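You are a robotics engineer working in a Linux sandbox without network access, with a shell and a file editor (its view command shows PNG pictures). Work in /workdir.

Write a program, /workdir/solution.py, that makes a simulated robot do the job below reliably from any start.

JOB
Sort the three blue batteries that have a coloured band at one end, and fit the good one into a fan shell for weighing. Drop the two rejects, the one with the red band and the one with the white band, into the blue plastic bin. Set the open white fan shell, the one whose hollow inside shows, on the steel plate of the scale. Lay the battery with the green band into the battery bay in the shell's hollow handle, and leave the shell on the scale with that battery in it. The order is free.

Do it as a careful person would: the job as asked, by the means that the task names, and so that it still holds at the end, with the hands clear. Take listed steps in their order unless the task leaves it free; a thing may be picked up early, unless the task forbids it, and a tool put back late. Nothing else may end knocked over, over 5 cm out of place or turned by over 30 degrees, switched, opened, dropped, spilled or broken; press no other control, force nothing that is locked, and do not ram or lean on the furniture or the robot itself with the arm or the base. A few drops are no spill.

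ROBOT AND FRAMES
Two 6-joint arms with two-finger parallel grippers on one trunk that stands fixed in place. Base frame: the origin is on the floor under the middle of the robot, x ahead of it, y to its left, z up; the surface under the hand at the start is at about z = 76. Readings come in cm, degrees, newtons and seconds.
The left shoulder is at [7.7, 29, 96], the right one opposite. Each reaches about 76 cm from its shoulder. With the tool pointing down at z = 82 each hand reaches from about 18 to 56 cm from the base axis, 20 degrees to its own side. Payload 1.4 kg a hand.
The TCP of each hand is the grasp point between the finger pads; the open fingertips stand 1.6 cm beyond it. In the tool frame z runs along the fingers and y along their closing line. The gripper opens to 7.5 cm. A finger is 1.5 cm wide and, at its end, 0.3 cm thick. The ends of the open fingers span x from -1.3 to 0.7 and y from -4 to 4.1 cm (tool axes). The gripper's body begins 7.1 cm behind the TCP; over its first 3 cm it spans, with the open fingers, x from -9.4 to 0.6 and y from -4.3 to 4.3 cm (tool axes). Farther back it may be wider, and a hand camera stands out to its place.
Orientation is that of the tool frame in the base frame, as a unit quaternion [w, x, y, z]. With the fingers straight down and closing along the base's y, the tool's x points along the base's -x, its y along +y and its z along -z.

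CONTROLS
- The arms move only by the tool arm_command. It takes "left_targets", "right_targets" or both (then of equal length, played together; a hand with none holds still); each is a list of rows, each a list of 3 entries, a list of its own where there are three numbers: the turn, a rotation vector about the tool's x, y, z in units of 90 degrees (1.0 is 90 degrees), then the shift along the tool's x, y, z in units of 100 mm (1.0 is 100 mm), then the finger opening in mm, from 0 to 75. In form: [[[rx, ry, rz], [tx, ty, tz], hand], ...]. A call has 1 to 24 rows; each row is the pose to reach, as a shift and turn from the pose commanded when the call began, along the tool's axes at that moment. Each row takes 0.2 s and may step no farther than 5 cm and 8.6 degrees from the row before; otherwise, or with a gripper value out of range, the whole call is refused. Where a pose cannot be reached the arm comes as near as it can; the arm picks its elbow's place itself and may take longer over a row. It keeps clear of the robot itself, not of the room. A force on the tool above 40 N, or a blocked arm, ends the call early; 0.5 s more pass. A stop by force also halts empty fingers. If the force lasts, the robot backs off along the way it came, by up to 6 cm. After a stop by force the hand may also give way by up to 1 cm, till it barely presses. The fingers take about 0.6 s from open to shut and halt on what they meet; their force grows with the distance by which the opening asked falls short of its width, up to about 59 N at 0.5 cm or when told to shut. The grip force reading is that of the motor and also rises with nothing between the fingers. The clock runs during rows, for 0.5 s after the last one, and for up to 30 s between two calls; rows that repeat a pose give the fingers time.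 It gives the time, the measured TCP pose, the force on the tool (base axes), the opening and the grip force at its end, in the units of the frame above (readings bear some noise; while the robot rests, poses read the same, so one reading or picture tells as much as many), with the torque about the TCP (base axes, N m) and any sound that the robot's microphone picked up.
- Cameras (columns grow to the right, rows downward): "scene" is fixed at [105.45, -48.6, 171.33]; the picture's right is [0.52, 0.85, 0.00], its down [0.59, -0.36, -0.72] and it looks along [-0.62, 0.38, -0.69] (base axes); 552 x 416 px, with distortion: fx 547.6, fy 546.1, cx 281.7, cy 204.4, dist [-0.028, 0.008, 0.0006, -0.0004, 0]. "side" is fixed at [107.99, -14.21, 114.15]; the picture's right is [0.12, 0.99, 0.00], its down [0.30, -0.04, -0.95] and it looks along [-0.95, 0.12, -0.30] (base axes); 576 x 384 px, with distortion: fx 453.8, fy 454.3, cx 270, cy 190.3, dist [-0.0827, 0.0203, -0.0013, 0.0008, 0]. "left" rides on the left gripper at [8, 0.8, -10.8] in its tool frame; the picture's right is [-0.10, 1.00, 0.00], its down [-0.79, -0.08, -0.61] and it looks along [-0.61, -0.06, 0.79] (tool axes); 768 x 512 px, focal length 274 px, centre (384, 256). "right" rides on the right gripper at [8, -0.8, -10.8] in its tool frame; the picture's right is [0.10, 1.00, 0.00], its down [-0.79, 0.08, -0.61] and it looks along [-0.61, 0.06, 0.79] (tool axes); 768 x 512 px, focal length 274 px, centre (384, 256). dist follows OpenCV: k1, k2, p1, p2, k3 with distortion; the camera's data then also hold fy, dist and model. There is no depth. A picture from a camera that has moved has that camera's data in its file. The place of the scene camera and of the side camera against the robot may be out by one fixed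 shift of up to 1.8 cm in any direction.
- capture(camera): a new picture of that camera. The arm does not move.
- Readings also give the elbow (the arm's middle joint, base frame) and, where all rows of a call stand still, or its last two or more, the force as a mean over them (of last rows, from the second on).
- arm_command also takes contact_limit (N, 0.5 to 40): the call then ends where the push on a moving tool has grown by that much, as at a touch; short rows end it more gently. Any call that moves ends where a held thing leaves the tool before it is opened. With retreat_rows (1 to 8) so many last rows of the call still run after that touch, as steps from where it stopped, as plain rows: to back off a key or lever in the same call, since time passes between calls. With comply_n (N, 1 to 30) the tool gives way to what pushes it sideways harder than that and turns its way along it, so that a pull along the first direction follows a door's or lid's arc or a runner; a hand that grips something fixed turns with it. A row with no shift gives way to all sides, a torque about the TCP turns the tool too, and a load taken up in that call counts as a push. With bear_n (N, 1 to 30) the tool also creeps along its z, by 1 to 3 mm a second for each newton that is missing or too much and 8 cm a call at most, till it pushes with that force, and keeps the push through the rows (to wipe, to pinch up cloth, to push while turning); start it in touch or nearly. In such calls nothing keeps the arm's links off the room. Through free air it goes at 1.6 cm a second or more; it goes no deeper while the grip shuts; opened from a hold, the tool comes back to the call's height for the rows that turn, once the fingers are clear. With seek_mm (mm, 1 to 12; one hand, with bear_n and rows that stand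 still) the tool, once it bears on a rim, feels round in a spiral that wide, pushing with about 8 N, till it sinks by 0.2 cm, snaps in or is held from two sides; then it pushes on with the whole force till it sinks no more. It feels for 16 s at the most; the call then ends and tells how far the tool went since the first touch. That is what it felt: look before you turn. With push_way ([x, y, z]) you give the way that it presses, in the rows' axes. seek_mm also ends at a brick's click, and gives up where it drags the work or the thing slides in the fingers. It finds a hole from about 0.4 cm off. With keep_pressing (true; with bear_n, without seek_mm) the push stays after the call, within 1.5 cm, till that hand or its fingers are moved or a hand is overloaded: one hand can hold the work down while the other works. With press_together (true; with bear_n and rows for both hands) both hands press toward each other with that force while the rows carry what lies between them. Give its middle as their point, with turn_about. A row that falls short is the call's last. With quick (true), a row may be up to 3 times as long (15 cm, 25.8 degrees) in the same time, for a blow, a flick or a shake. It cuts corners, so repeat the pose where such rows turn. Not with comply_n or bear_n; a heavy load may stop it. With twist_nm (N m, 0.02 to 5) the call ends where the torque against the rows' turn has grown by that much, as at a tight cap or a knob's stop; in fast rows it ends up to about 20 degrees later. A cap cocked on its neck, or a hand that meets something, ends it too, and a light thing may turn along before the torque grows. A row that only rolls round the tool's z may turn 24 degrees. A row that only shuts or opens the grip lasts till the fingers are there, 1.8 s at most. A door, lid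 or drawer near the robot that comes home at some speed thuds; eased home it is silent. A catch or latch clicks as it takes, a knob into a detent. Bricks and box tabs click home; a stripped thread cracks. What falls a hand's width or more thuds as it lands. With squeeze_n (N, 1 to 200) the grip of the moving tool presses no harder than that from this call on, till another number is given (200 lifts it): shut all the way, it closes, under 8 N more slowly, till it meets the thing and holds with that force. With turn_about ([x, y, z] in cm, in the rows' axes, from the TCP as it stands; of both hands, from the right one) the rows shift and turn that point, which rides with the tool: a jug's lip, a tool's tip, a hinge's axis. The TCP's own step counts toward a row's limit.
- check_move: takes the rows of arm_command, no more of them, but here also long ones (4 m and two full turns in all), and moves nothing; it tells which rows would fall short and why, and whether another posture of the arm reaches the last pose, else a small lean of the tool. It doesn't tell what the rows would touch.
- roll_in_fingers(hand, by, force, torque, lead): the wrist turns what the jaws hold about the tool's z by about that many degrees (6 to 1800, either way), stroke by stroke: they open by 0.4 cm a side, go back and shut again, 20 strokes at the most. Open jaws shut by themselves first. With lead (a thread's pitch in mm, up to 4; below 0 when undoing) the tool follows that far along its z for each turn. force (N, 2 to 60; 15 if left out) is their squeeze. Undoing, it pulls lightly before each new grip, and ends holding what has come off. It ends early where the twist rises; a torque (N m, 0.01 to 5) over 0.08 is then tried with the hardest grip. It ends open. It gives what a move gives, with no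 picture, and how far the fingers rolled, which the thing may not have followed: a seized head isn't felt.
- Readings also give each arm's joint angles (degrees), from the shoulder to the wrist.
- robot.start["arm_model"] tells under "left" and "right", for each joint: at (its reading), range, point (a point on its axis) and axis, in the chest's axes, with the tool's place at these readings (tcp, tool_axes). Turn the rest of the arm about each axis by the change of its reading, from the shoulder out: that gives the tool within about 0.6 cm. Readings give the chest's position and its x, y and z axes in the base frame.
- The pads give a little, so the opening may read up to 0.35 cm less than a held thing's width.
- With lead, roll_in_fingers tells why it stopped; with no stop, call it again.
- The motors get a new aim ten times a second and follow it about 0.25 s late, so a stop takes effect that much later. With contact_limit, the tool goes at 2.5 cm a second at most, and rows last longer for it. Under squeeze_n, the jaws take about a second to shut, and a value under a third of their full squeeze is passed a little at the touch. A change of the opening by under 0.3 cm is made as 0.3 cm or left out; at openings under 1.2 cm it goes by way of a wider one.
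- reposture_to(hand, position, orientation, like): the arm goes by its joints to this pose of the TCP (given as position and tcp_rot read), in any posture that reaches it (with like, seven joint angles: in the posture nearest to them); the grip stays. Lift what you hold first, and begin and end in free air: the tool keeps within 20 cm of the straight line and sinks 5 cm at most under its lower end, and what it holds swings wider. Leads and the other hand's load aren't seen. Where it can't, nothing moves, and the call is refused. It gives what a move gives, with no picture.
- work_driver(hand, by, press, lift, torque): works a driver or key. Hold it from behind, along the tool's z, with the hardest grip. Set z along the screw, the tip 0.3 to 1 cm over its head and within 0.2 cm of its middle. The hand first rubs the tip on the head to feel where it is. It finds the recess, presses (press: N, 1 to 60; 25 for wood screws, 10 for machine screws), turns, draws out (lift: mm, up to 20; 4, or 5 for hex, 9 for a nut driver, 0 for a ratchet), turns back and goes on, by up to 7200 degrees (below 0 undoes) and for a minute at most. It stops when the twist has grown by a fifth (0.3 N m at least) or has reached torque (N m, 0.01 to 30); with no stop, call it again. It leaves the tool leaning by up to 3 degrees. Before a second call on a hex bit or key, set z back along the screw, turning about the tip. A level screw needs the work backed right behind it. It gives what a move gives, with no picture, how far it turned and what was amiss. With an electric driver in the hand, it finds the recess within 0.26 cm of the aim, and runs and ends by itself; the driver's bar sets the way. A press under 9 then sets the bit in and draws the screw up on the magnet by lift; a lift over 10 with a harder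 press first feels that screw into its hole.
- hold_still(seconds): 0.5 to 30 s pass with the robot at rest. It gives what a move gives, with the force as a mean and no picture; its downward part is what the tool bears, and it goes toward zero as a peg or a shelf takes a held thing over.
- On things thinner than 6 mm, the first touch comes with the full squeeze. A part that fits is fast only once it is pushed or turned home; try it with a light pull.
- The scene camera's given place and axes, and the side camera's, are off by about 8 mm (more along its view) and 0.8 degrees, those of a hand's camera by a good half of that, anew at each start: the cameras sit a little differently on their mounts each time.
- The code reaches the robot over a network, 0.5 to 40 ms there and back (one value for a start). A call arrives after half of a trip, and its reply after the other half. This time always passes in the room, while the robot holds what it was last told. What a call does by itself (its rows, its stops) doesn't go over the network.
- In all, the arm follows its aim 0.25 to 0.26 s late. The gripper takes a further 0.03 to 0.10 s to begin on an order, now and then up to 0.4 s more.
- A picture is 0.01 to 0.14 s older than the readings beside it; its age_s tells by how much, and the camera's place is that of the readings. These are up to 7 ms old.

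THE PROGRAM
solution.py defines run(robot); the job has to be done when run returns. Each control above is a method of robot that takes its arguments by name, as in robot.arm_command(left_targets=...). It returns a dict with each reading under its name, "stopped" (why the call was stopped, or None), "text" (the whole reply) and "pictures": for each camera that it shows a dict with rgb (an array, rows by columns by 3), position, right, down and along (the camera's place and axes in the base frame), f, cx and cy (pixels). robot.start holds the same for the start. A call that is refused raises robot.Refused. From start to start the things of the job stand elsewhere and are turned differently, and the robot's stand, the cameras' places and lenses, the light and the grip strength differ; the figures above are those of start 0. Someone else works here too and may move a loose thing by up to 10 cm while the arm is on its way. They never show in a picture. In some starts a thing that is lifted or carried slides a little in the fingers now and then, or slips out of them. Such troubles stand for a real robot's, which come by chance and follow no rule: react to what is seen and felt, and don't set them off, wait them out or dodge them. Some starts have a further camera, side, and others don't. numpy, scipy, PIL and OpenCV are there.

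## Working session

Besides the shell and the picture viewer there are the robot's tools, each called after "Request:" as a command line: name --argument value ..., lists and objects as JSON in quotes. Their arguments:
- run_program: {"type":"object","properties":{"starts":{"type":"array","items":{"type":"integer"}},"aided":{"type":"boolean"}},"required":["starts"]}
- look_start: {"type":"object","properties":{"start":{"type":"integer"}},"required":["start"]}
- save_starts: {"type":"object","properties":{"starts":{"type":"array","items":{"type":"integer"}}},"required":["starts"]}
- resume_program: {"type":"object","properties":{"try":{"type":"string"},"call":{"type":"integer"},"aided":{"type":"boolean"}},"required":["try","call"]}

Start 0 reads:
t: 0.0
left_position: [30.5, 13.78, 101.74]
left_tcp_rot: [0.003, 0.001, 1.0, 0.003]
left_force: [-0.1, -0.3, -0.8]
left_wrist_torque: [0.01, 0.01, -0.05]
left_finger_gap: 7.52
left_finger_force: 0.0
left_joint angles: [29.5, 13.6, 0.0, 80.7, 85.5, 90.4, 29.4]
left_elbow: [13.1, 25.99, 121.7]
right_position: [29.8, -14.54, 101.91]
right_tcp_rot: [-0.003, -0.003, 1.0, 0.002]
right_force: [-0.7, -0.6, -0.1]
right_wrist_torque: [0.04, 0.02, 0.01]
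right_finger_gap: 7.52
right_finger_force: 0.1
right_joint angles: [28.6, 11.7, 0.0, 82.8, 85.7, 89.6, 28.3]
right_elbow: [12.4, -26.48, 121.91]
chest position: [-0.01, -0.01, 96.0]
chest axes: [[1.0, -0.0002, 0.0], [0.0002, 1.0, 0.0], [0.0, 0.0, 1.0]]
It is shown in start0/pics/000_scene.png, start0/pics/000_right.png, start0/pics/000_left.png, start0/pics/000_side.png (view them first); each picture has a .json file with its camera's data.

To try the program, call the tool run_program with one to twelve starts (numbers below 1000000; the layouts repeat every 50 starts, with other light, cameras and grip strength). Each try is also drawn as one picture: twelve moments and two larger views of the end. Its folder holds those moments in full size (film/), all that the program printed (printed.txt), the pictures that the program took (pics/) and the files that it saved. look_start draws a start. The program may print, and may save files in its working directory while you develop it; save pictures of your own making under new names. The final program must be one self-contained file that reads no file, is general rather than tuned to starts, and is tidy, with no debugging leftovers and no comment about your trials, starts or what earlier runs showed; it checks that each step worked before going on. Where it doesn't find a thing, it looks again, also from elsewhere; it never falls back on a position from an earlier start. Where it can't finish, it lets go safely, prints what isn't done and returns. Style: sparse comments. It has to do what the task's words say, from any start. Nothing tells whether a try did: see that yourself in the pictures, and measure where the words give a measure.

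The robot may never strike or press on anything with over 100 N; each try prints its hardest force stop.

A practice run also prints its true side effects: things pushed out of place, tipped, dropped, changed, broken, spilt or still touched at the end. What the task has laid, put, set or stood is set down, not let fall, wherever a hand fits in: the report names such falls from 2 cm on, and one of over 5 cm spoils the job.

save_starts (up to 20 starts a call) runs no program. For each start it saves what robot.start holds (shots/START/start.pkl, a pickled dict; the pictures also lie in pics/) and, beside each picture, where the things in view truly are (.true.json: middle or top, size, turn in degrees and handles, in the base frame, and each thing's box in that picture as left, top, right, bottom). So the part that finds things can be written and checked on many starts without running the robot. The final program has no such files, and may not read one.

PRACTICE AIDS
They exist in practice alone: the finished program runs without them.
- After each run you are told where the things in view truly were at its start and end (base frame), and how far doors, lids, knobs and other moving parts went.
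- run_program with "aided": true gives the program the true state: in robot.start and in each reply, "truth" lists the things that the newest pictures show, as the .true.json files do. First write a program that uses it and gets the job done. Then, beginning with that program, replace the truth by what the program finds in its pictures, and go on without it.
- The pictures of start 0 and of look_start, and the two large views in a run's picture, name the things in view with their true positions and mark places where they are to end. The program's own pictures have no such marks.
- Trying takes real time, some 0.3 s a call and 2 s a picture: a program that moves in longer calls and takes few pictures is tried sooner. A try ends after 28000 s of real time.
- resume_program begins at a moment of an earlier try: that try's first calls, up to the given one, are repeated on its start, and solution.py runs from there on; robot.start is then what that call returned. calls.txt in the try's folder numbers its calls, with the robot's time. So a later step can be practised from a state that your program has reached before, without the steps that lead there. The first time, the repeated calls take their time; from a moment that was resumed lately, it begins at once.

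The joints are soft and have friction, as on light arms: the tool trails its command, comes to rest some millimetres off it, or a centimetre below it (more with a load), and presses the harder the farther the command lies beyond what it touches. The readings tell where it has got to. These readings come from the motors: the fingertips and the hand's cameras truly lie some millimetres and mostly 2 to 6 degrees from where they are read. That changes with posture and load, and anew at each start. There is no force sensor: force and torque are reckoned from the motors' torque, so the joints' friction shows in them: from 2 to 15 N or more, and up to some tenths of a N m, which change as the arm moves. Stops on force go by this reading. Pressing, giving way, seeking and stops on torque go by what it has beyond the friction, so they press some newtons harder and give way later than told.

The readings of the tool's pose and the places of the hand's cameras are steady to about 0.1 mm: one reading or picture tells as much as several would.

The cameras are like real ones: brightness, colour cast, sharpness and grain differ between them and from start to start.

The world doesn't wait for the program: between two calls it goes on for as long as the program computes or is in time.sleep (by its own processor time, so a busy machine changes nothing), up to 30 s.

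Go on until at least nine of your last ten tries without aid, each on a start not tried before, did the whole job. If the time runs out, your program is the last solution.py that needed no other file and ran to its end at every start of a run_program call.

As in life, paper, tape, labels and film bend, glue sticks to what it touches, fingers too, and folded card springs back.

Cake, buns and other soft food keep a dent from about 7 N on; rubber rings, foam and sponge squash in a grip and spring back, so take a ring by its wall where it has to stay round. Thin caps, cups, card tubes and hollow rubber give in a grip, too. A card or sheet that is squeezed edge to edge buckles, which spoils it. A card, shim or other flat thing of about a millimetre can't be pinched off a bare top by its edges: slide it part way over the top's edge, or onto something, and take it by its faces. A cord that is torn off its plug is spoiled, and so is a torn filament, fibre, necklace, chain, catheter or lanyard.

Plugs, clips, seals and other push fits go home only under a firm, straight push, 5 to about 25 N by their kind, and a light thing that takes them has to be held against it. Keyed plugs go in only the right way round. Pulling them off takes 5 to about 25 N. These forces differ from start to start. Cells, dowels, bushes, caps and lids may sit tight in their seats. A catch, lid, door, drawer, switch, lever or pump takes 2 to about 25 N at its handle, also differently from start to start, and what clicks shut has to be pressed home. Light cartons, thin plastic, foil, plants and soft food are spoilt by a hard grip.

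```bash
cd /workdir; ls -laR . | head -50; cat start0/pics/*.json; nproc; free -g; python3 -c "import cv2, scipy, numpy; print(cv2.__version__, scipy.__version__, numpy.__version__)"; pip list 2>/dev/null
```

```text
.:
total 16
drwxr-xr-x  4 agent agent 4096 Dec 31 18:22 .
drwxr-xr-x 22 root  root  4096 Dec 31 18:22 ..
drwxr-xr-x  2 agent agent 4096 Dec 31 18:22 pics
drwxr-xr-x  3 agent agent 4096 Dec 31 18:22 start0

./pics:
total 8
drwxr-xr-x 2 agent agent 4096 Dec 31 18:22 .
drwxr-xr-x 4 agent agent 4096 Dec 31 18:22 ..

./start0:
total 12
drwxr-xr-x 3 agent agent 4096 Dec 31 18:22 .
drwxr-xr-x 4 agent agent 4096 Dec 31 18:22 ..
drwxr-xr-x 2 agent agent 4096 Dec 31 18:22 pics

./start0/pics:
total 1676
drwxr-xr-x 2 agent agent   4096 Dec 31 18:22 .
drwxr-xr-x 3 agent agent   4096 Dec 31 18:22 ..
-rw-r--r-- 1 agent agent    195 Jan  1  1970 000_left.json
-rw-r--r-- 1 agent agent 488449 Jan  1  1970 000_left.png
-rw-r--r-- 1 agent agent    197 Jan  1  1970 000_right.json
-rw-r--r-- 1 agent agent 581392 Jan  1  1970 000_right.png
-rw-r--r-- 1 agent agent    272 Jan  1  1970 000_scene.json
-rw-r--r-- 1 agent agent 302789 Jan  1  1970 000_scene.png
-rw-r--r-- 1 agent agent    276 Jan  1  1970 000_side.json
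-rw-r--r-- 1 agent agent 313555 Jan  1  1970 000_side.png
{"position": [22.37, 14.45, 112.53], "right": [0.1007, 0.9949, 0.0035], "down": [0.7829, -0.0814, 0.6167], "along": [0.614, -0.0594, -0.7871], "f": 273.5, "cx": 384.0, "cy": 256.0, "age_s": 0.05}{"position": [21.95, -15.41, 112.71], "right": [-0.1007, 0.9949, 0.0025], "down": [0.7894, 0.0783, 0.6088], "along": [0.6056, 0.0632, -0.7933], "f": 273.5, "cx": 384.0, "cy": 256.0, "age_s": 0.042}{"position": [105.45, -48.6, 171.33], "right": [0.5229, 0.8524, 0.0], "down": [0.5899, -0.3619, -0.7219], "along": [-0.6153, 0.3774, -0.692], "f": 547.6, "cx": 281.7, "cy": 204.4, "fy": 546.1, "dist": [-0.028, 0.008, 0.0006, -0.0004, 0], "model": "radial", "age_s": 0.064}{"position": [107.99, -14.21, 114.15], "right": [0.1231, 0.9924, 0.0], "down": [0.2955, -0.0367, -0.9546], "along": [-0.9474, 0.1175, -0.2978], "f": 453.8, "cx": 270.0, "cy": 190.3, "fy": 454.3, "dist": [-0.0827, 0.0203, -0.0013, 0.0008, 0], "model": "radial", "age_s": 0.101}2
               total        used        free      shared  buff/cache   available
Mem:               3           0           3           0           0           3
Swap:              0           0           0
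4.12.0 1.16.1 2.3.5
```

View /workdir/start0/pics/000_scene.png

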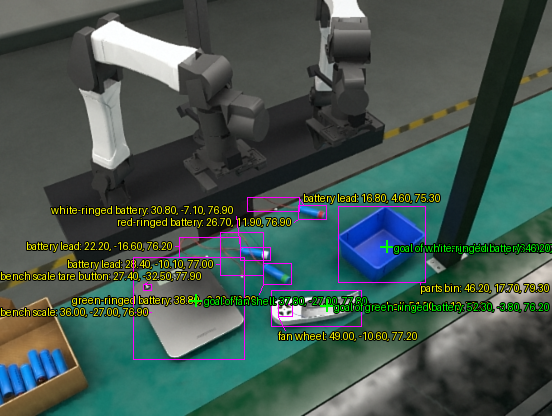

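View /workdir/start0/pics/000_right.png

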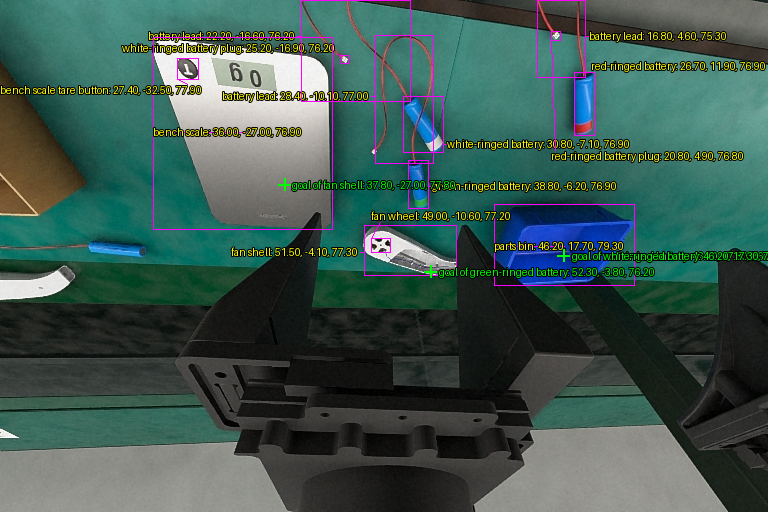

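View /workdir/start0/pics/000_left.png

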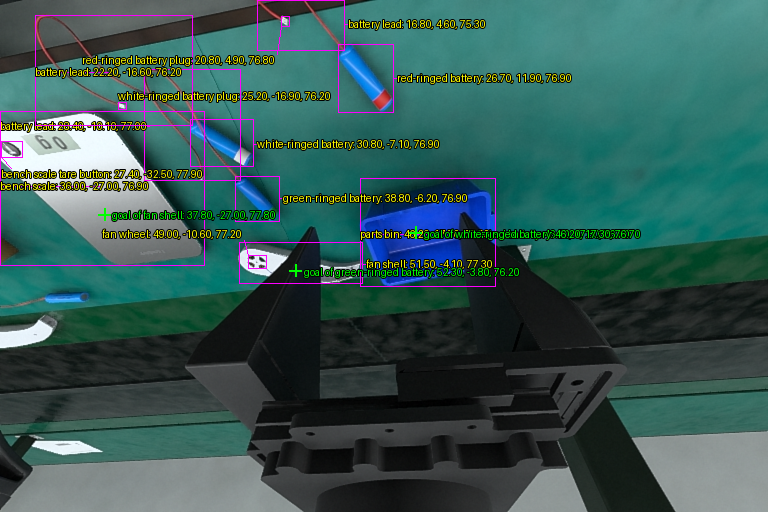

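View /workdir/start0/pics/000_side.png

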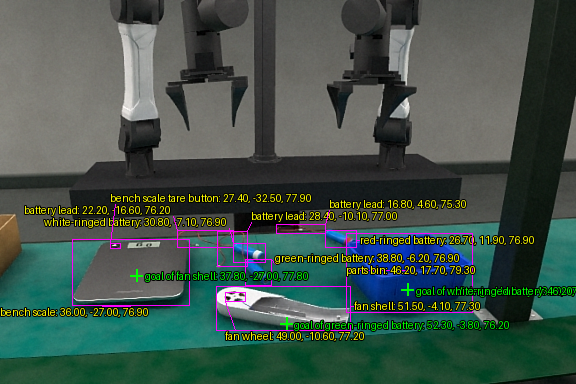

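Request:
save_starts --starts '[0,1,2,3,4,5,6,7,8,9,10,11,12,13,14,15,16,17,18,19]'

```text
shots/0: start.pkl, pics/000_scene.true.json, pics/000_right.true.json, pics/000_left.true.json, pics/000_side.true.json
shots/1: start.pkl, pics/000_scene.true.json, pics/000_right.true.json, pics/000_left.true.json, pics/000_side.true.json
shots/2: start.pkl, pics/000_scene.true.json, pics/000_right.true.json, pics/000_left.true.json, pics/000_side.true.json
shots/3: start.pkl, pics/000_scene.true.json, pics/000_right.true.json, pics/000_left.true.json, pics/000_side.true.json
shots/4: start.pkl, pics/000_scene.true.json, pics/000_right.true.json, pics/000_left.true.json, pics/000_side.true.json
shots/5: start.pkl, pics/000_scene.true.json, pics/000_right.true.json, pics/000_left.true.json, pics/000_side.true.json
shots/6: start.pkl, pics/000_scene.true.json, pics/000_right.true.json, pics/000_left.true.json, pics/000_side.true.json
shots/7: start.pkl, pics/000_scene.true.json, pics/000_right.true.json, pics/000_left.true.json, pics/000_side.true.json
shots/8: start.pkl, pics/000_scene.true.json, pics/000_right.true.json, pics/000_left.true.json, pics/000_side.true.json
shots/9: start.pkl, pics/000_scene.true.json, pics/000_right.true.json, pics/000_left.true.json, pics/000_side.true.json
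shots/10: start.pkl, pics/000_scene.true.json, pics/000_right.true.json, pics/000_left.true.json, pics/000_side.true.json
shots/11: start.pkl, pics/000_scene.true.json, pics/000_right.true.json, pics/000_left.true.json, pics/000_side.true.json
shots/12: start.pkl, pics/000_scene.true.json, pics/000_right.true.json, pics/000_left.true.json, pics/000_side.true.json
shots/13: start.pkl, pics/000_scene.true.json, pics/000_right.true.json, pics/000_left.true.json, pics/000_side.true.json
shots/14: start.pkl, pics/000_scene.true.json, pics/000_right.true.json, pics/000_left.true.json, pics/000_side.true.json
shots/15: start.pkl, pics/000_scene.true.json, pics/000_right.true.json, pics/000_left.true.json, pics/000_side.true.json
shots/16: start.pkl, pics/000_scene.true.json, pics/000_right.true.json, pics/000_left.true.json, pics/000_side.true.json
shots/17: start.pkl, pics/000_scene.true.json, pics/000_right.true.json, pics/000_left.true.json, pics/000_side.true.json
shots/18: start.pkl, pics/000_scene.true.json, pics/000_right.true.json, pics/000_left.true.json, pics/000_side.true.json
shots/19: start.pkl, pics/000_scene.true.json, pics/000_right.true.json, pics/000_left.true.json, pics/000_side.true.json
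```

```bash
cd /workdir; ls -la shots/0 shots/0/pics; python3 -c "
import json
d=json.load(open('shots/0/pics/000_scene.true.json'))
print(json.dumps(d,indent=0)[:6000].replace('\n',' '))
import pickle
s=pickle.load(open('shots/0/start.pkl','rb'))
for k,v in s.items():
    if k!='pictures': print(k, repr(v)[:3000])
for k,v in s['pictures'].items():
    print(k, {a:(b if a!='rgb' else b.shape) for a,b in v.items()})
"
```

```text
shots/0:
total 3644
drwxr-xr-x  3 agent agent    4096 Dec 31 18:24 .
drwxr-xr-x 22 agent agent    4096 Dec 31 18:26 ..
drwxr-xr-x  2 agent agent    4096 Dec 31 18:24 pics
-rw-r--r--  1 agent agent 3717001 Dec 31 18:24 start.pkl

shots/0/pics:
total 1700
drwxr-xr-x 2 agent agent   4096 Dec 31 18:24 .
drwxr-xr-x 3 agent agent   4096 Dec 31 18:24 ..
-rw-r--r-- 1 agent agent    195 Jan  1  1970 000_left.json
-rw-r--r-- 1 agent agent 487784 Jan  1  1970 000_left.png
-rw-r--r-- 1 agent agent   2535 Jan  1  1970 000_left.true.json
-rw-r--r-- 1 agent agent    197 Jan  1  1970 000_right.json
-rw-r--r-- 1 agent agent 590816 Jan  1  1970 000_right.png
-rw-r--r-- 1 agent agent   2534 Jan  1  1970 000_right.true.json
-rw-r--r-- 1 agent agent    272 Jan  1  1970 000_scene.json
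-rw-r--r-- 1 agent agent 296255 Jan  1  1970 000_scene.png
-rw-r--r-- 1 agent agent   2491 Jan  1  1970 000_scene.true.json
-rw-r--r-- 1 agent agent    276 Jan  1  1970 000_side.json
-rw-r--r-- 1 agent agent 313782 Jan  1  1970 000_side.png
-rw-r--r-- 1 agent agent   2490 Jan  1  1970 000_side.true.json
{ "time_s": 0.0, "things": [ { "name": "red-ringed battery", "centre": [ 26.7, 11.9, 76.9 ], "size": [ 6.8, 1.8, 1.8 ], "yaw": -147.0, "tilt": 0, "foot_top_z": [ 76.0, 77.8 ], "box": [ 298, 205, 326, 219 ] }, { "name": "parts bin", "centre": [ 46.2, 17.7, 79.3 ], "size": [ 12.2, 16.6, 6.6 ], "yaw": 7.0, "tilt": 0, "foot_top_z": [ 76.0, 82.6 ], "box": [ 338, 206, 425, 282 ] }, { "name": "white-ringed battery", "centre": [ 30.8, -7.1, 76.9 ], "size": [ 6.8, 1.8, 1.8 ], "yaw": -138.0, "tilt": 0, "foot_top_z": [ 76.0, 77.8 ], "box": [ 240, 247, 270, 260 ] }, { "name": "fan shell", "centre": [ 51.5, -4.1, 77.3 ], "size": [ 19.5, 6.7, 2.6 ], "yaw": -116.0, "tilt": 0, "foot_top_z": [ 76.0, 78.6 ], "box": [ 271, 290, 361, 326 ] }, { "name": "bench scale pan", "top": [ 37.8, -27.0, 77.8 ], "size": [ 14.6, 14.0 ], "yaw": -90.0 }, { "name": "green-ringed battery", "centre": [ 38.8, -6.2, 76.9 ], "size": [ 6.8, 1.8, 1.8 ], "yaw": -160.0, "tilt": 0, "foot_top_z": [ 76.0, 77.8 ], "box": [ 263, 263, 291, 284 ] }, { "name": "battery bay", "top": [ 52.3, -3.8, 76.2 ], "size": [ 8.0, 2.3 ], "yaw": -116.0 }, { "name": "battery lead", "centre": [ 28.4, -10.1, 77.0 ], "corners": [ [ 34.5, -12.7, 76.2 ], [ 35.6, -7.4, 76.9 ], [ 23.5, -8.5, 78.0 ], [ 23.1, -12.1, 76.6 ] ], "top_z": 78.4, "box": [ 220, 232, 263, 275 ] }, { "name": "white-ringed battery plug", "centre": [ 25.2, -16.9, 76.2 ], "size": [ 0.6, 0.4, 0.3 ], "yaw": 62.0, "tilt": 1, "foot_top_z": [ 76.0, 76.3 ] }, { "name": "battery lead",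 "centre": [ 22.2, -16.6, 76.2 ], "corners": [ [ 28.3, -9.4, 76.9 ], [ 28.3, -9.4, 76.9 ], [ 17.0, -18.5, 76.0 ], [ 19.7, -21.1, 76.1 ] ], "top_z": 76.9, "box": [ 179, 237, 240, 257 ] }, { "name": "red-ringed battery plug", "centre": [ 20.8, 4.9, 76.8 ], "size": [ 0.6, 0.4, 0.3 ], "yaw": 58.0, "tilt": 17, "foot_top_z": [ 76.5, 77.0 ] }, { "name": "bench scale", "centre": [ 36.0, -27.0, 76.9 ], "size": [ 17.0, 22.0, 1.8 ], "yaw": -90.0, "tilt": 0, "foot_top_z": [ 76.0, 77.8 ], "box": [ 133, 257, 244, 359 ] }, { "name": "bench scale tare button", "centre": [ 27.4, -32.5, 77.9 ], "handles": [ [ 27.4, -32.5, 78.1 ] ], "moves": "slides", "axis": [ 0.0, 0.0, -1.0 ], "now": -0.0, "shut_open": [ 0.0, 0.2 ], "box": [ 143, 284, 151, 290 ] }, { "name": "battery lead", "centre": [ 16.8, 4.6, 75.3 ], "corners": [ [ 23.8, 10.1, 76.9 ], [ 23.8, 10.1, 76.9 ], [ 11.5, 4.0, 74.0 ], [ 12.8, 1.1, 73.9 ] ], "top_z": 76.9, "box": [ 247, 197, 299, 211 ] }, { "name": "fan wheel", "centre": [ 49.0, -10.6, 77.2 ], "moves": "turns", "axis": [ 0.0, 0.0, 1.0 ], "pivot": [ 49.0, -10.6, 77.0 ], "now": -0.0, "shut_open": [ 0.0, 360.0 ], "box": [ 278, 304, 292, 316 ] } ] }
stopped None
text 't: 0.0\nleft_position: [30.5, 13.78, 101.74]\nleft_tcp_rot: [0.003, 0.001, 1.0, 0.003]\nleft_force: [-0.1, -0.3, -0.8]\nleft_wrist_torque: [0.01, 0.01, -0.05]\nleft_finger_gap: 7.52\nleft_finger_force: 0.0\nleft_joint angles: [29.5, 13.6, 0.0, 80.7, 85.5, 90.4, 29.4]\nleft_elbow: [13.1, 25.99, 121.7]\nright_position: [29.8, -14.54, 101.91]\nright_tcp_rot: [-0.003, -0.003, 1.0, 0.002]\nright_force: [-0.7, -0.6, -0.1]\nright_wrist_torque: [0.04, 0.02, 0.01]\nright_finger_gap: 7.52\nright_finger_force: 0.1\nright_joint angles: [28.6, 11.7, 0.0, 82.8, 85.7, 89.6, 28.3]\nright_elbow: [12.4, -26.48, 121.91]\nchest position: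 [-0.01, -0.01, 96.0]\nchest axes: [[1.0, -0.0002, 0.0], [0.0002, 1.0, 0.0], [0.0, 0.0, 1.0]]'
t 0.0
left_position [30.5, 13.78, 101.74]
left_tcp_rot [0.003, 0.001, 1.0, 0.003]
left_force [-0.1, -0.3, -0.8]
left_wrist_torque [0.01, 0.01, -0.05]
left_finger_gap 7.52
left_finger_force 0.0
left_joint angles [29.5, 13.6, 0.0, 80.7, 85.5, 90.4, 29.4]
left_elbow [13.1, 25.99, 121.7]
right_position [29.8, -14.54, 101.91]
right_tcp_rot [-0.003, -0.003, 1.0, 0.002]
right_force [-0.7, -0.6, -0.1]
right_wrist_torque [0.04, 0.02, 0.01]
right_finger_gap 7.52
right_finger_force 0.1
right_joint angles [28.6, 11.7, 0.0, 82.8, 85.7, 89.6, 28.3]
right_elbow [12.4, -26.48, 121.91]
chest position [-0.01, -0.01, 96.0]
chest axes [[1.0, -0.0002, 0.0], [0.0002, 1.0, 0.0], [0.0, 0.0, 1.0]]
arm_model {'left': {'at': [29.5, 13.6, 0.0, 80.75, 85.55, 90.4, 29.41], 'range': [[-148.0, 173.0], [-88.0, 118.0], [0.0, 0.0], [2.0, 175.0], [-88.0, 88.0], [2.0, 178.0], [-118.0, 118.0]], 'point': [[6.0, 30.0, -4.09], [7.74, 29.01, 0.0], [7.74, 29.01, 0.0], [13.14, 25.96, 25.66], [34.8, 13.7, 29.79], [38.25, 11.75, 22.39], [34.83, 13.72, 18.86]], 'axis': [[0.0, 0.0, -1.0], [0.4925, 0.8703, 0.0], [0.0, 0.0, 0.0], [0.4925, 0.8703, 0.0], [0.4925, 0.8703, 0.0], [0.8703, -0.4925, 0.0018], [-0.005, -0.0052, 1.0]], 'slides': [False, False, False, False, False, False, False], 'tcp': [30.5, 13.79, 5.73], 'tool_axes': [[-1.0, 0.0016, -0.005], [0.0016, 1.0, 0.0052], [0.005, 0.0052, -1.0]]}, 'right': {'at': [28.58, 11.68, 0.0, 82.78, 85.7, 89.63, 28.31], 'range': [[-148.0, 173.0], [-88.0, 118.0], [0.0, 0.0], [2.0, 175.0], [-88.0, 88.0], [2.0, 178.0], [-118.0, 118.0]], 'point': [[6.0, -30.0, -4.09], [7.76, -29.04, 0.0], [7.76, -29.04, 0.0], [12.45, -26.48, 25.85], [34.31, -14.58, 29.93], [37.76, -12.7, 22.52], [34.27, -14.57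, 19.0]], 'axis': [[0.0, 0.0, 1.0], [-0.4784, 0.8782, 0.0], [0.0, 0.0, 0.0], [-0.4784, 0.8782, 0.0], [-0.4784, 0.8782, 0.0], [-0.8782, -0.4784, 0.0028], [-0.0056, 0.0043, -1.0]], 'slides': [False, False, False, False, False, False, False], 'tcp': [29.8, -14.54, 5.92], 'tool_axes': [[-1.0, -0.0047, 0.0056], [-0.0046, 1.0, 0.0044], [-0.0056, 0.0043, -1.0]]}}
scene {'position': array([105.45, -48.6 , 171.33]), 'right': array([0.5229, 0.8524, 0.    ]), 'down': array([ 0.5899, -0.3619, -0.7219]), 'along': array([-0.6153,  0.3774, -0.692 ]), 'f': 547.6, 'cx': 281.7, 'cy': 204.4, 'fy': 546.1, 'dist': array([-0.028 ,  0.008 ,  0.0006, -0.0004,  0.    ]), 'model': 'radial', 'age_s': 0.064, 'rgb': (416, 552, 3)}
right {'position': array([ 21.95, -15.41, 112.71]), 'right': array([-0.1007,  0.9949,  0.0025]), 'down': array([0.7894, 0.0783, 0.6088]), 'along': array([ 0.6056,  0.0632, -0.7933]), 'f': 273.5, 'cx': 384.0, 'cy': 256.0, 'age_s': 0.042, 'rgb': (512, 768, 3)}
left {'position': array([ 22.37,  14.45, 112.53]), 'right': array([0.1007, 0.9949, 0.0035]), 'down': array([ 0.7829, -0.0814,  0.6167]), 'along': array([ 0.614 , -0.0594, -0.7871]), 'f': 273.5, 'cx': 384.0, 'cy': 256.0, 'age_s': 0.05, 'rgb': (512, 768, 3)}
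side {'position': array([107.99, -14.21, 114.15]), 'right': array([0.1231, 0.9924, 0.    ]), 'down': array([ 0.2955, -0.0367, -0.9546]), 'along': array([-0.9474,  0.1175, -0.2978]), 'f': 453.8, 'cx': 270.0, 'cy': 190.3, 'fy': 454.3, 'dist': array([-0.0827,  0.0203, -0.0013,  0.0008,  0.    ]), 'model': 'radial', 'age_s': 0.101, 'rgb': (384, 576, 3)}
```

View /workdir/shots/0/pics/000_scene.png

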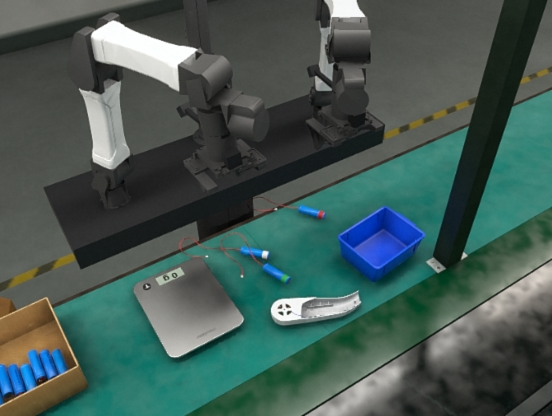

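Request:
save_starts --starts '[20,21,22,23,24,25,26,27,28,29,30,31,32,33,34,35,36,37,38,39]'

```text
shots/20: start.pkl, pics/000_scene.true.json, pics/000_right.true.json, pics/000_left.true.json, pics/000_side.true.json
shots/21: start.pkl, pics/000_scene.true.json, pics/000_right.true.json, pics/000_left.true.json, pics/000_side.true.json
shots/22: start.pkl, pics/000_scene.true.json, pics/000_right.true.json, pics/000_left.true.json, pics/000_side.true.json
shots/23: start.pkl, pics/000_scene.true.json, pics/000_right.true.json, pics/000_left.true.json, pics/000_side.true.json
shots/24: start.pkl, pics/000_scene.true.json, pics/000_right.true.json, pics/000_left.true.json, pics/000_side.true.json
shots/25: start.pkl, pics/000_scene.true.json, pics/000_right.true.json, pics/000_left.true.json, pics/000_side.true.json
shots/26: start.pkl, pics/000_scene.true.json, pics/000_right.true.json, pics/000_left.true.json, pics/000_side.true.json
shots/27: start.pkl, pics/000_scene.true.json, pics/000_right.true.json, pics/000_left.true.json, pics/000_side.true.json
shots/28: start.pkl, pics/000_scene.true.json, pics/000_right.true.json, pics/000_left.true.json, pics/000_side.true.json
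shots/29: start.pkl, pics/000_scene.true.json, pics/000_right.true.json, pics/000_left.true.json, pics/000_side.true.json
shots/30: start.pkl, pics/000_scene.true.json, pics/000_right.true.json, pics/000_left.true.json, pics/000_side.true.json
shots/31: start.pkl, pics/000_scene.true.json, pics/000_right.true.json, pics/000_left.true.json, pics/000_side.true.json
shots/32: start.pkl, pics/000_scene.true.json, pics/000_right.true.json, pics/000_left.true.json, pics/000_side.true.json
shots/33: start.pkl, pics/000_scene.true.json, pics/000_right.true.json, pics/000_left.true.json, pics/000_side.true.json
shots/34: start.pkl, pics/000_scene.true.json, pics/000_right.true.json, pics/000_left.true.json, pics/000_side.true.json
shots/35: start.pkl, pics/000_scene.true.json, pics/000_right.true.json, pics/000_left.true.json, pics/000_side.true.json
shots/36: start.pkl, pics/000_scene.true.json, pics/000_right.true.json, pics/000_left.true.json, pics/000_side.true.json
shots/37: start.pkl, pics/000_scene.true.json, pics/000_right.true.json, pics/000_left.true.json, pics/000_side.true.json
shots/38: start.pkl, pics/000_scene.true.json, pics/000_right.true.json, pics/000_left.true.json, pics/000_side.true.json
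shots/39: start.pkl, pics/000_scene.true.json, pics/000_right.true.json, pics/000_left.true.json, pics/000_side.true.json
```

```bash
cd /workdir; ls shots; mkdir -p dev; cat > dev/summ.py <<'E'
import json,pickle,glob,os,sys
import numpy as np
for s in sorted(int(x) for x in os.listdir('shots')):
    th={}
    for f in glob.glob(f'shots/{s}/pics/*.true.json'):
        for t in json.load(open(f))['things']:
            th.setdefault(t['name'],t)
    st=pickle.load(open(f'shots/{s}/start.pkl','rb'))
    def g(n):
        t=th.get(n)
        if t is None: return '   --   '
        c=t.get('centre',t.get('top'))
        return '(%5.1f %5.1f %4.1f %4d)'%(*c,t['yaw'])
    print(s,'R',g('red-ringed battery'),'W',g('white-ringed battery'),'G',g('green-ringed battery'),'Sh',g('fan shell'),'bin',g('parts bin'),'pan',g('bench scale pan'),len(st['pictures']))
E
python3 dev/summ.py
```

```text
0
1
10
11
12
13
14
15
16
17
18
19
2
20
21
22
23
24
25
26
27
28
29
3
30
31
32
33
34
35
36
37
38
39
4
5
6
7
8
9
0 R ( 26.7  11.9 76.9 -147) W ( 30.8  -7.1 76.9 -138) G ( 38.8  -6.2 76.9 -160) Sh ( 51.5  -4.1 77.3 -116) bin ( 46.2  17.7 79.3    7) pan ( 37.8 -27.0 77.8  -90) 4
1 R ( 47.6   7.6 76.9  -47) W ( 35.1   9.6 76.9 -168) G ( 39.5  -2.5 76.9   -8) Sh ( 58.5 -18.3 77.3   82) bin ( 46.1  23.0 79.3  169) pan ( 42.8 -27.0 77.8  -90) 4
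2 R ( 44.8  -0.1 76.9  -54) W ( 35.6  -2.3 76.9  146) G ( 34.5 -12.1 76.9  120) Sh ( 57.8  -6.9 77.4   73) bin ( 43.7  27.7 79.3  -68) pan ( 42.8 -27.0 77.8  -90) 4
3 R ( 43.9  13.2 76.9   29) W ( 34.5  13.4 76.9 -109) G ( 49.5   6.4 76.9  171) Sh ( 59.3  -1.4 77.3  -92) bin ( 47.8  25.3 79.4  104) pan ( 42.8 -22.0 77.8  -90) 4
4 R ( 39.3   9.8 76.9   96) W ( 32.3   1.5 76.9  -95) G ( 47.1   5.2 76.9  -73) Sh ( 58.0  -2.5 77.3  -92) bin ( 49.3  27.8 79.3  148) pan ( 42.8 -22.0 77.8  -90) 4
5 R ( 45.9  10.1 76.9  -24) W ( 33.2  -4.4 76.9   88) G ( 35.6 -13.6 76.9  129) Sh ( 56.3 -11.6 77.3  -97) bin ( 49.4  22.7 79.3  -94) pan ( 47.8 -32.0 77.8  -90) 4
6 R ( 37.2   4.4 76.9  -15) W ( 28.8  -6.4 76.9 -146) G ( 38.3  -5.6 76.9  117) Sh ( 50.3   3.3 77.3  120) bin ( 46.0  29.5 79.3 -141) pan ( 37.8 -22.0 77.8  -90) 4
7 R ( 31.8   4.9 76.9  -83) W ( 22.2   3.8 76.9 -140) G ( 45.4 -13.1 76.9 -175) Sh ( 50.1  -3.4 77.3  173) bin ( 38.4  22.7 79.3  -12) pan ( 37.8 -27.0 77.8  -90) 4
8 R ( 34.9  12.4 76.9 -131) W ( 21.7  16.8 76.9 -105) G ( 39.8  -7.2 76.9  -12) Sh ( 50.2   4.4 77.3   81) bin ( 46.4  30.5 79.3 -149) pan ( 37.8 -22.0 77.8  -90) 4
9 R ( 40.6  -1.5 76.9  -34) W ( 32.7  15.4 76.9  167) G ( 51.8  -0.6 76.9   80) Sh ( 63.8  -0.7 77.3   82) bin ( 47.9  24.6 79.3  -51) pan ( 47.8 -22.0 77.8  -90) 4
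10 R ( 30.2   2.9 76.9 -132) W ( 22.2  10.5 76.9 -122) G ( 29.2  -9.8 76.9    1) Sh ( 46.2  -1.5 77.3   80) bin ( 38.9  27.3 79.3   83) pan ( 37.8 -27.0 77.8  -90) 4
11 R ( 45.5  12.2 76.9   83) W ( 29.2  19.2 76.9 -100) G ( 38.7  -0.2 76.9   67) Sh ( 53.5  -2.4 77.3   80) bin ( 43.4  31.3 79.3   60) pan ( 37.8 -22.0 77.8  -90) 4
12 R ( 26.9  21.8 76.9 -132) W ( 37.9   0.8 76.9   98) G ( 45.7  -6.2 76.9  174) Sh ( 50.8   8.5 77.3  -39) bin ( 45.3  30.9 79.3  178) pan ( 37.8 -22.0 77.8  -90) 4
13 R ( 44.9   5.1 76.9  -84) W ( 31.3  13.6 76.9  -29) G ( 44.8  -4.2 76.9  -65) Sh ( 53.5  -2.3 77.3   80) bin ( 42.0  25.4 79.3  -92) pan ( 37.8 -22.0 77.8  -90) 4
14 R ( 26.6   6.8 76.9 -146) W ( 31.6  -5.2 76.9   40) G ( 39.2  -8.9 76.9   82) Sh ( 52.6   3.3 77.3  -94) bin ( 36.8  19.2 79.3   99) pan ( 37.8 -27.0 77.8  -90) 4
15 R ( 39.7  15.3 76.9   45) W ( 22.2  15.7 76.9  132) G ( 39.7   4.8 76.9 -150) Sh ( 53.5  -2.4 77.3   80) bin ( 44.6  32.0 79.3 -158) pan ( 37.8 -22.0 77.8  -90) 4
16 R ( 43.2   2.9 76.9  -65) W ( 23.7   3.5 76.9  142) G ( 24.2  -9.9 76.9  -19) Sh ( 50.3  -8.9 77.3   -2) bin ( 38.8  22.1 79.3  136) pan ( 37.8 -27.0 77.8  -90) 4
17 R ( 54.6   7.8 76.9   62) W ( 31.7   7.2 76.9  -45) G ( 43.0  -0.3 76.9  -44) Sh ( 63.6   1.0 77.3 -100) bin ( 44.4  25.4 79.3   88) pan ( 47.8 -22.0 77.8  -90) 4
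18 R ( 34.1   8.4 76.9  177) W ( 37.6   0.1 76.9 -149) G ( 43.8 -13.0 76.9 -175) Sh ( 54.8  -1.8 77.3  -23) bin ( 47.8  20.6 79.3  111) pan ( 42.8 -27.0 77.8  -90) 4
19 R ( 22.2  16.8 76.9   -2) W ( 26.7   8.9 76.9   25) G ( 38.3  -1.2 76.9 -138) Sh ( 47.9   6.2 77.3 -100) bin ( 41.8  33.2 79.3 -108) pan ( 37.8 -17.0 77.8  -90) 4
20 R ( 33.8  19.4 76.9   72) W ( 28.5   3.7 76.9 -146) G ( 49.2  -6.4 76.9  -10) Sh ( 50.1   7.9 77.3  -12) bin ( 46.7  30.5 79.3 -179) pan ( 37.8 -22.0 77.8  -90) 4
21 R ( 39.5  24.9 76.9   59) W ( 33.8  13.8 76.9   58) G ( 40.5   4.9 76.9   79) Sh ( 54.5  12.0 77.3   26) bin ( 55.3  28.4 79.3  -85) pan ( 42.8 -17.0 77.8  -90) 4
22 R ( 51.2  10.4 76.9 -152) W ( 31.0   4.8 76.9  -50) G ( 40.2  -9.3 76.9  114) Sh ( 54.1  -6.1 77.3 -123) bin ( 52.2  24.8 79.4 -137) pan ( 42.8 -27.0 77.8  -90) 4
23 R ( 45.0  -0.2 76.9 -158) W ( 35.6 -13.0 76.9  -51) G ( 30.1  -4.2 76.9 -115) Sh ( 55.4  -4.9 77.3   79) bin ( 45.6  28.2 79.3    2) pan ( 42.8 -27.0 77.8  -90) 4
24 R ( 36.5  -0.4 76.9  -80) W ( 31.1 -11.4 76.9  156) G ( 42.9 -14.6 76.9    2) Sh ( 51.1   0.6 77.3  120) bin ( 45.6  23.6 79.3  -47) pan ( 37.8 -27.0 77.8  -90) 4
25 R ( 32.2   5.0 76.9  -61) W ( 23.3   8.8 76.9  169) G ( 33.4  -2.8 76.9  -28) Sh ( 51.3   6.3 77.3 -104) bin ( 45.7  29.4 79.3  -78) pan ( 37.8 -17.0 77.8  -90) 4
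26 R ( 39.7  12.5 76.9  153) W ( 38.8  -1.3 76.9   91) G ( 36.8  -9.7 76.9 -166) Sh ( 60.0  -4.3 77.3   89) bin ( 54.5  14.3 79.3 -100) pan ( 42.8 -27.0 77.8  -90) 4
27 R ( 23.9  11.4 76.9   67) W ( 27.2   2.4 76.9  116) G ( 27.2 -12.2 76.9  141) Sh ( 46.7  -6.0 77.3   79) bin ( 43.8  24.5 79.3 -110) pan ( 37.8 -27.0 77.8  -90) 4
28 R ( 33.0  23.3 76.9   40) W ( 29.7  -8.6 76.9   84) G ( 37.1  -5.6 76.9 -116) Sh ( 53.2 -14.3 77.3   89) bin ( 47.5  26.1 79.3 -173) pan ( 37.8 -22.0 77.8  -90) 4
29 R ( 33.4   9.5 76.9  -20) W ( 23.3   4.1 76.9  134) G ( 32.0 -13.4 76.9 -102) Sh ( 50.1 -11.2 77.3  167) bin ( 40.2  23.9 79.3 -161) pan ( 37.8 -27.0 77.8  -90) 4
30 R ( 33.6   6.9 76.9   65) W ( 25.4  -1.0 76.9  115) G ( 36.8  -8.1 76.9  -64) Sh ( 50.4  -4.2 77.3  173) bin ( 49.3  19.7 79.3  -25) pan ( 37.8 -22.0 77.8  -90) 4
31 R ( 43.7   3.1 76.9  100) W ( 36.4  -1.4 76.9  121) G ( 44.4  -7.2 76.9  -60) Sh ( 55.9  -0.6 77.3   71) bin ( 46.1  24.3 79.3   26) pan ( 42.8 -27.0 77.8  -90) 4
32 R ( 36.3   4.6 76.9  -56) W ( 28.9  -0.8 76.9  156) G ( 40.7  -9.4 76.9  149) Sh ( 50.8   5.3 77.3  138) bin ( 46.8  29.8 79.3   39) pan ( 37.8 -22.0 77.8  -90) 4
33 R ( 44.7  20.2 76.9   54) W ( 27.9  19.7 76.9  142) G ( 30.8  -6.2 76.9   33) Sh ( 54.4   8.0 77.3  -96) bin ( 42.0  33.4 79.3  -94) pan ( 37.8 -22.0 77.8  -90) 4
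34 R ( 41.5  14.6 76.9 -114) W ( 34.7  -2.8 76.9  116) G ( 41.7 -15.2 76.9   -1) Sh ( 50.1  -1.8 77.3  -63) bin ( 42.9  30.9 79.3   39) pan ( 37.8 -27.0 77.8  -90) 4
35 R ( 37.8   5.1 76.9 -110) W ( 28.6  15.5 76.9  -77) G ( 33.5   5.3 76.9  -92) Sh ( 54.5  -4.2 77.3  153) bin ( 49.9  22.6 79.3  156) pan ( 42.8 -22.0 77.8  -90) 4
36 R ( 37.2  21.7 76.9  163) W ( 26.0  -4.6 76.9  158) G ( 35.6  -6.3 76.9  -87) Sh ( 47.5  -6.6 77.3 -115) bin ( 51.5  14.4 79.3  178) pan ( 37.8 -27.0 77.8  -90) 4
37 R ( 32.8   9.0 76.9  132) W ( 23.6  -0.9 76.9  113) G ( 25.8 -14.1 76.9  -39) Sh ( 49.6  -0.4 77.3  148) bin ( 43.8  24.5 79.3 -150) pan ( 37.8 -27.0 77.8  -90) 4
38 R ( 30.7  12.1 76.9  -65) W ( 25.5   3.0 76.9   98) G ( 27.9 -10.4 76.9 -178) Sh ( 45.3   2.0 77.3 -105) bin ( 45.4  23.9 79.4  133) pan ( 37.8 -27.0 77.8  -90) 4
39 R ( 44.9   3.8 76.9   57) W ( 31.1  11.2 76.9  -91) G ( 40.4  -5.3 76.9 -159) Sh ( 60.9  -0.8 77.3  -58) bin ( 48.2  26.3 79.3 -108) pan ( 47.8 -22.0 77.8  -90) 4
```

```bash
cd /workdir; cat > dev/sheet.py <<'E'
import cv2,sys,numpy as np
cam=sys.argv[1]; ids=[int(x) for x in sys.argv[2].split(',')]; out=sys.argv[3]; nc=int(sys.argv[4])
ims=[]
for s in ids:
    im=cv2.imread(f'shots/{s}/pics/000_{cam}.png')
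    if cam in('left','right'): im=im[:340]
    else: im=cv2.resize(im,(552,416))
    cv2.putText(im,str(s),(5,20),0,0.7,(0,255,255),2)
    ims.append(im)
while len(ims)%nc: ims.append(ims[0]*0)
cv2.imwrite(out,np.vstack([np.hstack(ims[i:i+nc]) for i in range(0,len(ims),nc)]))
E
python3 dev/sheet.py scene 1,2,3,4,5,6,7,8,9 dev/a.png 3; python3 -c "
import pickle
for s in range(40):
    st=pickle.load(open(f'shots/{s}/start.pkl','rb'))
    p=st['pictures']
    print(s,st['left_position'],st['right_position'],p['scene']['rgb'].shape,p['scene']['position'],round(p['scene']['f']),p['side']['position'],p['side']['rgb'].shape,p['left']['rgb'].shape,p['left']['f'],p['right']['f'], 'dist' in p['left'], st['chest position'])
"
```

```text
0 [30.5, 13.78, 101.74] [29.8, -14.54, 101.91] (416, 552, 3) [105.45 -48.6  171.33] 548 [107.99 -14.21 114.15] (384, 576, 3) (512, 768, 3) 273.5 273.5 False [-0.01, -0.01, 96.0]
1 [27.43, 44.72, 101.11] [25.38, -10.32, 101.67] (416, 552, 3) [ 77.41 -35.12 162.77] 382 [130.15 -73.11 120.17] (384, 576, 3) (512, 768, 3) 273.5 273.5 False [-0.01, -0.01, 96.0]
2 [25.23, 10.57, 101.69] [30.26, -13.57, 101.66] (416, 552, 3) [108.41 -12.97 142.02] 488 [ 20.24  75.97 125.3 ] (384, 576, 3) (512, 768, 3) 273.5 273.5 False [-0.02, -0.01, 96.01]
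3 [28.25, 17.92, 101.71] [25.19, -10.33, 101.8] (416, 552, 3) [103.44 -28.49 133.67] 490 [ 20.09  77.26 111.51] (384, 576, 3) (512, 768, 3) 273.5 273.5 False [0.0, 0.01, 96.0]
4 [28.24, 17.49, 101.73] [25.21, -10.72, 101.69] (416, 552, 3) [ 56.93 -44.63 159.18] 394 [109.79 -18.93 128.41] (384, 576, 3) (512, 768, 3) 273.5 273.5 False [-0.03, -0.0, 95.99]
5 [28.16, 43.61, 101.54] [30.05, -14.73, 101.76] (416, 552, 3) [143.83 -33.69 156.13] 548 [127.09  12.44 117.77] (384, 576, 3) (512, 768, 3) 273.5 273.5 False [0.01, 0.01, 96.0]
6 [29.04, 16.23, 101.75] [29.96, -14.46, 101.75] (416, 552, 3) [ 84.57   0.7  161.66] 515 [144.21 -13.38 135.05] (384, 576, 3) (512, 768, 3) 273.5 273.5 False [-0.0, -0.02, 95.99]
7 [25.69, 9.61, 101.73] [30.19, -14.38, 101.76] (416, 552, 3) [ 98.12 -16.44 143.45] 466 [ 27.81 -81.79 107.08] (384, 576, 3) (512, 768, 3) 273.5 273.5 False [-0.0, -0.0, 96.0]
8 [28.3, 17.48, 101.74] [26.54, -6.65, 101.71] (416, 552, 3) [101.5   12.19 143.05] 538 [105.09 -34.4  107.92] (384, 576, 3) (512, 768, 3) 273.5 273.5 False [-0.02, 0.02, 95.97]
9 [25.15, 10.41, 101.76] [25.43, -9.99, 101.7] (416, 552, 3) [ 99.29 -47.33 183.67] 548 [ 89.94 -61.11 110.57] (384, 576, 3) (512, 768, 3) 273.5 273.5 False [0.01, -0.01, 95.99]
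10 [30.18, 14.53, 101.73] [30.25, -13.95, 101.73] (416, 552, 3) [ 85.57 -14.26 156.2 ] 544 [  2.55 -77.53 117.07] (384, 576, 3) (512, 768, 3) 273.5 273.5 False [-0.02, -0.0, 95.97]
11 [28.25, 17.67, 101.87] [26.26, -7.66, 101.7] (416, 552, 3) [ 85.03  -2.01 161.85] 540 [113.7  -16.05 112.66] (384, 576, 3) (512, 768, 3) 273.5 273.5 False [0.0, 0.0, 96.0]
12 [28.37, 17.73, 101.72] [26.77, -4.94, 101.83] (416, 552, 3) [ 92.42   4.96 152.56] 486 [ 34.58 -76.85 110.77] (384, 576, 3) (512, 768, 3) 273.5 273.5 False [0.01, 0.01, 96.01]
13 [25.22, 10.39, 101.69] [25.16, -10.35, 101.76] (416, 552, 3) [ 96.35 -15.51 143.41] 462 [ 20.28 104.56 141.26] (384, 576, 3) (512, 768, 3) 273.5 273.5 False [-0.01, 0.0, 96.0]
14 [25.88, 8.45, 101.8] [25.17, -10.36, 101.75] (416, 552, 3) [117.92 -20.61 168.53] 548 [101.87  29.72 107.15] (384, 576, 3) (512, 768, 3) 273.5 273.5 False [-0.01, -0.02, 96.0]
15 [29.02, 16.64, 101.76] [26.16, -7.44, 101.75] (416, 552, 3) [ 91.18 -42.17 188.37] 548 [ 45.7   86.54 115.6 ] (384, 576, 3) (512, 768, 3) 273.5 273.5 False [-0.02, 0.01, 96.0]
16 [25.39, 10.52, 101.7] [27.73, -18.47, 101.7] (416, 552, 3) [103.36   2.31 141.6 ] 515 [ 31.5  -79.47 115.38] (384, 576, 3) (512, 768, 3) 273.5 273.5 False [0.0, -0.0, 96.0]
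17 [28.56, 17.48, 101.76] [25.99, -8.53, 101.73] (416, 552, 3) [ 99.32  19.   150.05] 525 [ 97.55 -49.98 124.46] (384, 576, 3) (512, 768, 3) 273.5 273.5 False [0.01, -0.0, 96.0]
18 [25.86, 8.47, 101.79] [29.01, -16.24, 101.73] (416, 552, 3) [102.23 -25.31 138.2 ] 474 [ 18.07 -80.37 107.03] (384, 576, 3) (512, 768, 3) 273.5 273.5 False [-0.01, -0.02, 96.01]
19 [30.7, 25.0, 101.68] [26.14, -7.48, 101.72] (416, 552, 3) [ 75.58  -6.53 162.16] 480 [101.47  38.05 117.6 ] (384, 576, 3) (512, 768, 3) 273.5 273.5 False [-0.03, 0.01, 95.98]
20 [27.56, 18.78, 101.69] [26.76, -4.58, 101.77] (416, 552, 3) [ 89.97 -10.57 154.68] 513 [ 50.62 -70.99 123.25] (384, 576, 3) (512, 768, 3) 273.5 273.5 False [-0.01, -0.01, 96.0]
21 [28.67, 26.98, 101.72] [39.91, -30.27, 88.47] (416, 552, 3) [ 88.52  14.59 155.98] 493 [ 88.37 -55.24 116.64] (384, 576, 3) (512, 768, 3) 273.5 273.5 False [-0.01, 0.02, 96.02]
22 [30.02, 13.95, 101.77] [29.1, -16.45, 101.72] (416, 552, 3) [132.87 -30.42 161.12] 548 [108.4  -93.57 113.61] (384, 576, 3) (512, 768, 3) 273.5 273.5 False [0.01, -0.01, 96.0]
23 [25.84, 9.02, 101.75] [29.01, -16.6, 101.76] (416, 552, 3) [106.96 -21.76 138.9 ] 501 [ 97.17  51.6  128.57] (384, 576, 3) (512, 768, 3) 273.5 273.5 False [-0.0, -0.01, 96.0]
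24 [25.04, 10.68, 101.73] [29.67, -15.89, 102.07] (416, 552, 3) [ 84.26  -8.96 160.99] 490 [129.1  -54.09 140.26] (384, 576, 3) (512, 768, 3) 273.5 273.5 False [-0.01, 0.01, 95.99]
25 [32.01, 22.58, 101.72] [26.19, -7.55, 101.75] (416, 552, 3) [106.31  -0.5  183.59] 548 [ 92.76 -38.67 122.41] (384, 576, 3) (512, 768, 3) 273.5 273.5 False [-0.0, -0.01, 95.99]
26 [26.96, 45.01, 101.36] [25.09, -10.95, 101.73] (416, 552, 3) [118.65 -53.79 167.34] 548 [ 72.44 -73.9  109.87] (384, 576, 3) (512, 768, 3) 273.5 273.5 False [-0.0, -0.01, 96.01]
27 [25.71, 9.43, 101.75] [30.19, -14.31, 101.72] (416, 552, 3) [125.06 -23.43 159.54] 548 [ 28.01  81.01 118.35] (384, 576, 3) (512, 768, 3) 273.5 273.5 False [0.01, 0.0, 95.99]
28 [25.77, 9.33, 101.72] [28.99, -16.71, 101.74] (416, 552, 3) [ 88.69  -6.98 155.34] 475 [102.91  37.62 120.7 ] (384, 576, 3) (512, 768, 3) 273.5 273.5 False [0.01, 0.01, 96.01]
29 [26.63, 6.21, 101.79] [29.3, -15.81, 101.73] (416, 552, 3) [ 78.89  18.96 162.24] 548 [ 44.02 -80.99 107.59] (384, 576, 3) (512, 768, 3) 273.5 273.5 False [0.01, -0.01, 95.99]
30 [25.92, 8.74, 101.75] [30.04, -14.6, 101.76] (416, 552, 3) [ 77.    18.41 159.18] 491 [108.09  23.87 108.73] (384, 576, 3) (512, 768, 3) 273.5 273.5 False [-0.01, -0.01, 95.99]
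31 [25.39, 10.18, 101.78] [30.06, -15.16, 102.05] (416, 552, 3) [112.9   -8.62 187.41] 548 [142.69 -42.69 133.14] (384, 576, 3) (512, 768, 3) 273.5 273.5 False [-0.01, -0.0, 96.02]
32 [25.35, 9.96, 101.76] [30.0, -14.79, 101.71] (416, 552, 3) [100.34 -13.23 143.55] 495 [ 75.66 -64.34 114.11] (384, 576, 3) (512, 768, 3) 273.5 273.5 False [0.01, 0.0, 96.01]
33 [27.54, 18.7, 101.72] [26.45, -6.16, 101.74] (416, 552, 3) [ 63.59 -54.61 145.09] 393 [114.9  -14.34 108.25] (384, 576, 3) (512, 768, 3) 273.5 273.5 False [0.01, -0.0, 95.99]
34 [30.33, 13.75, 101.83] [29.02, -16.29, 101.73] (416, 552, 3) [ 47.28  73.65 142.6 ] 471 [ 82.24 -63.8  118.62] (384, 576, 3) (512, 768, 3) 273.5 273.5 False [-0.01, 0.01, 95.99]
35 [25.36, 10.46, 101.75] [25.71, -9.26, 101.77] (416, 552, 3) [ 97.36 -27.54 141.44] 454 [150.01  -0.19 123.95] (384, 576, 3) (512, 768, 3) 273.5 273.5 False [-0.01, 0.01, 96.0]
36 [27.13, 45.1, 101.63] [25.11, -10.49, 101.75] (416, 552, 3) [ 95.5  -31.79 145.9 ] 536 [142.19  37.55 143.68] (384, 576, 3) (512, 768, 3) 273.5 273.5 False [0.02, 0.01, 95.99]
37 [25.32, 10.34, 101.83] [25.76, -9.27, 101.76] (416, 552, 3) [100.04 -22.29 139.98] 490 [ 64.61 -72.71 119.84] (384, 576, 3) (512, 768, 3) 273.5 273.5 False [0.01, -0.01, 95.98]
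38 [25.24, 10.11, 101.71] [30.58, -13.51, 101.77] (416, 552, 3) [ 97.38   9.69 144.95] 545 [127.53 -56.5  134.  ] (384, 576, 3) (512, 768, 3) 273.5 273.5 False [-0.01, 0.0, 96.01]
39 [25.6, 9.75, 101.72] [24.98, -11.04, 101.68] (416, 552, 3) [104.1  -31.25 137.75] 457 [117.55  28.94 116.49] (384, 576, 3) (512, 768, 3) 273.5 273.5 False [-0.01, -0.0, 96.0]
```

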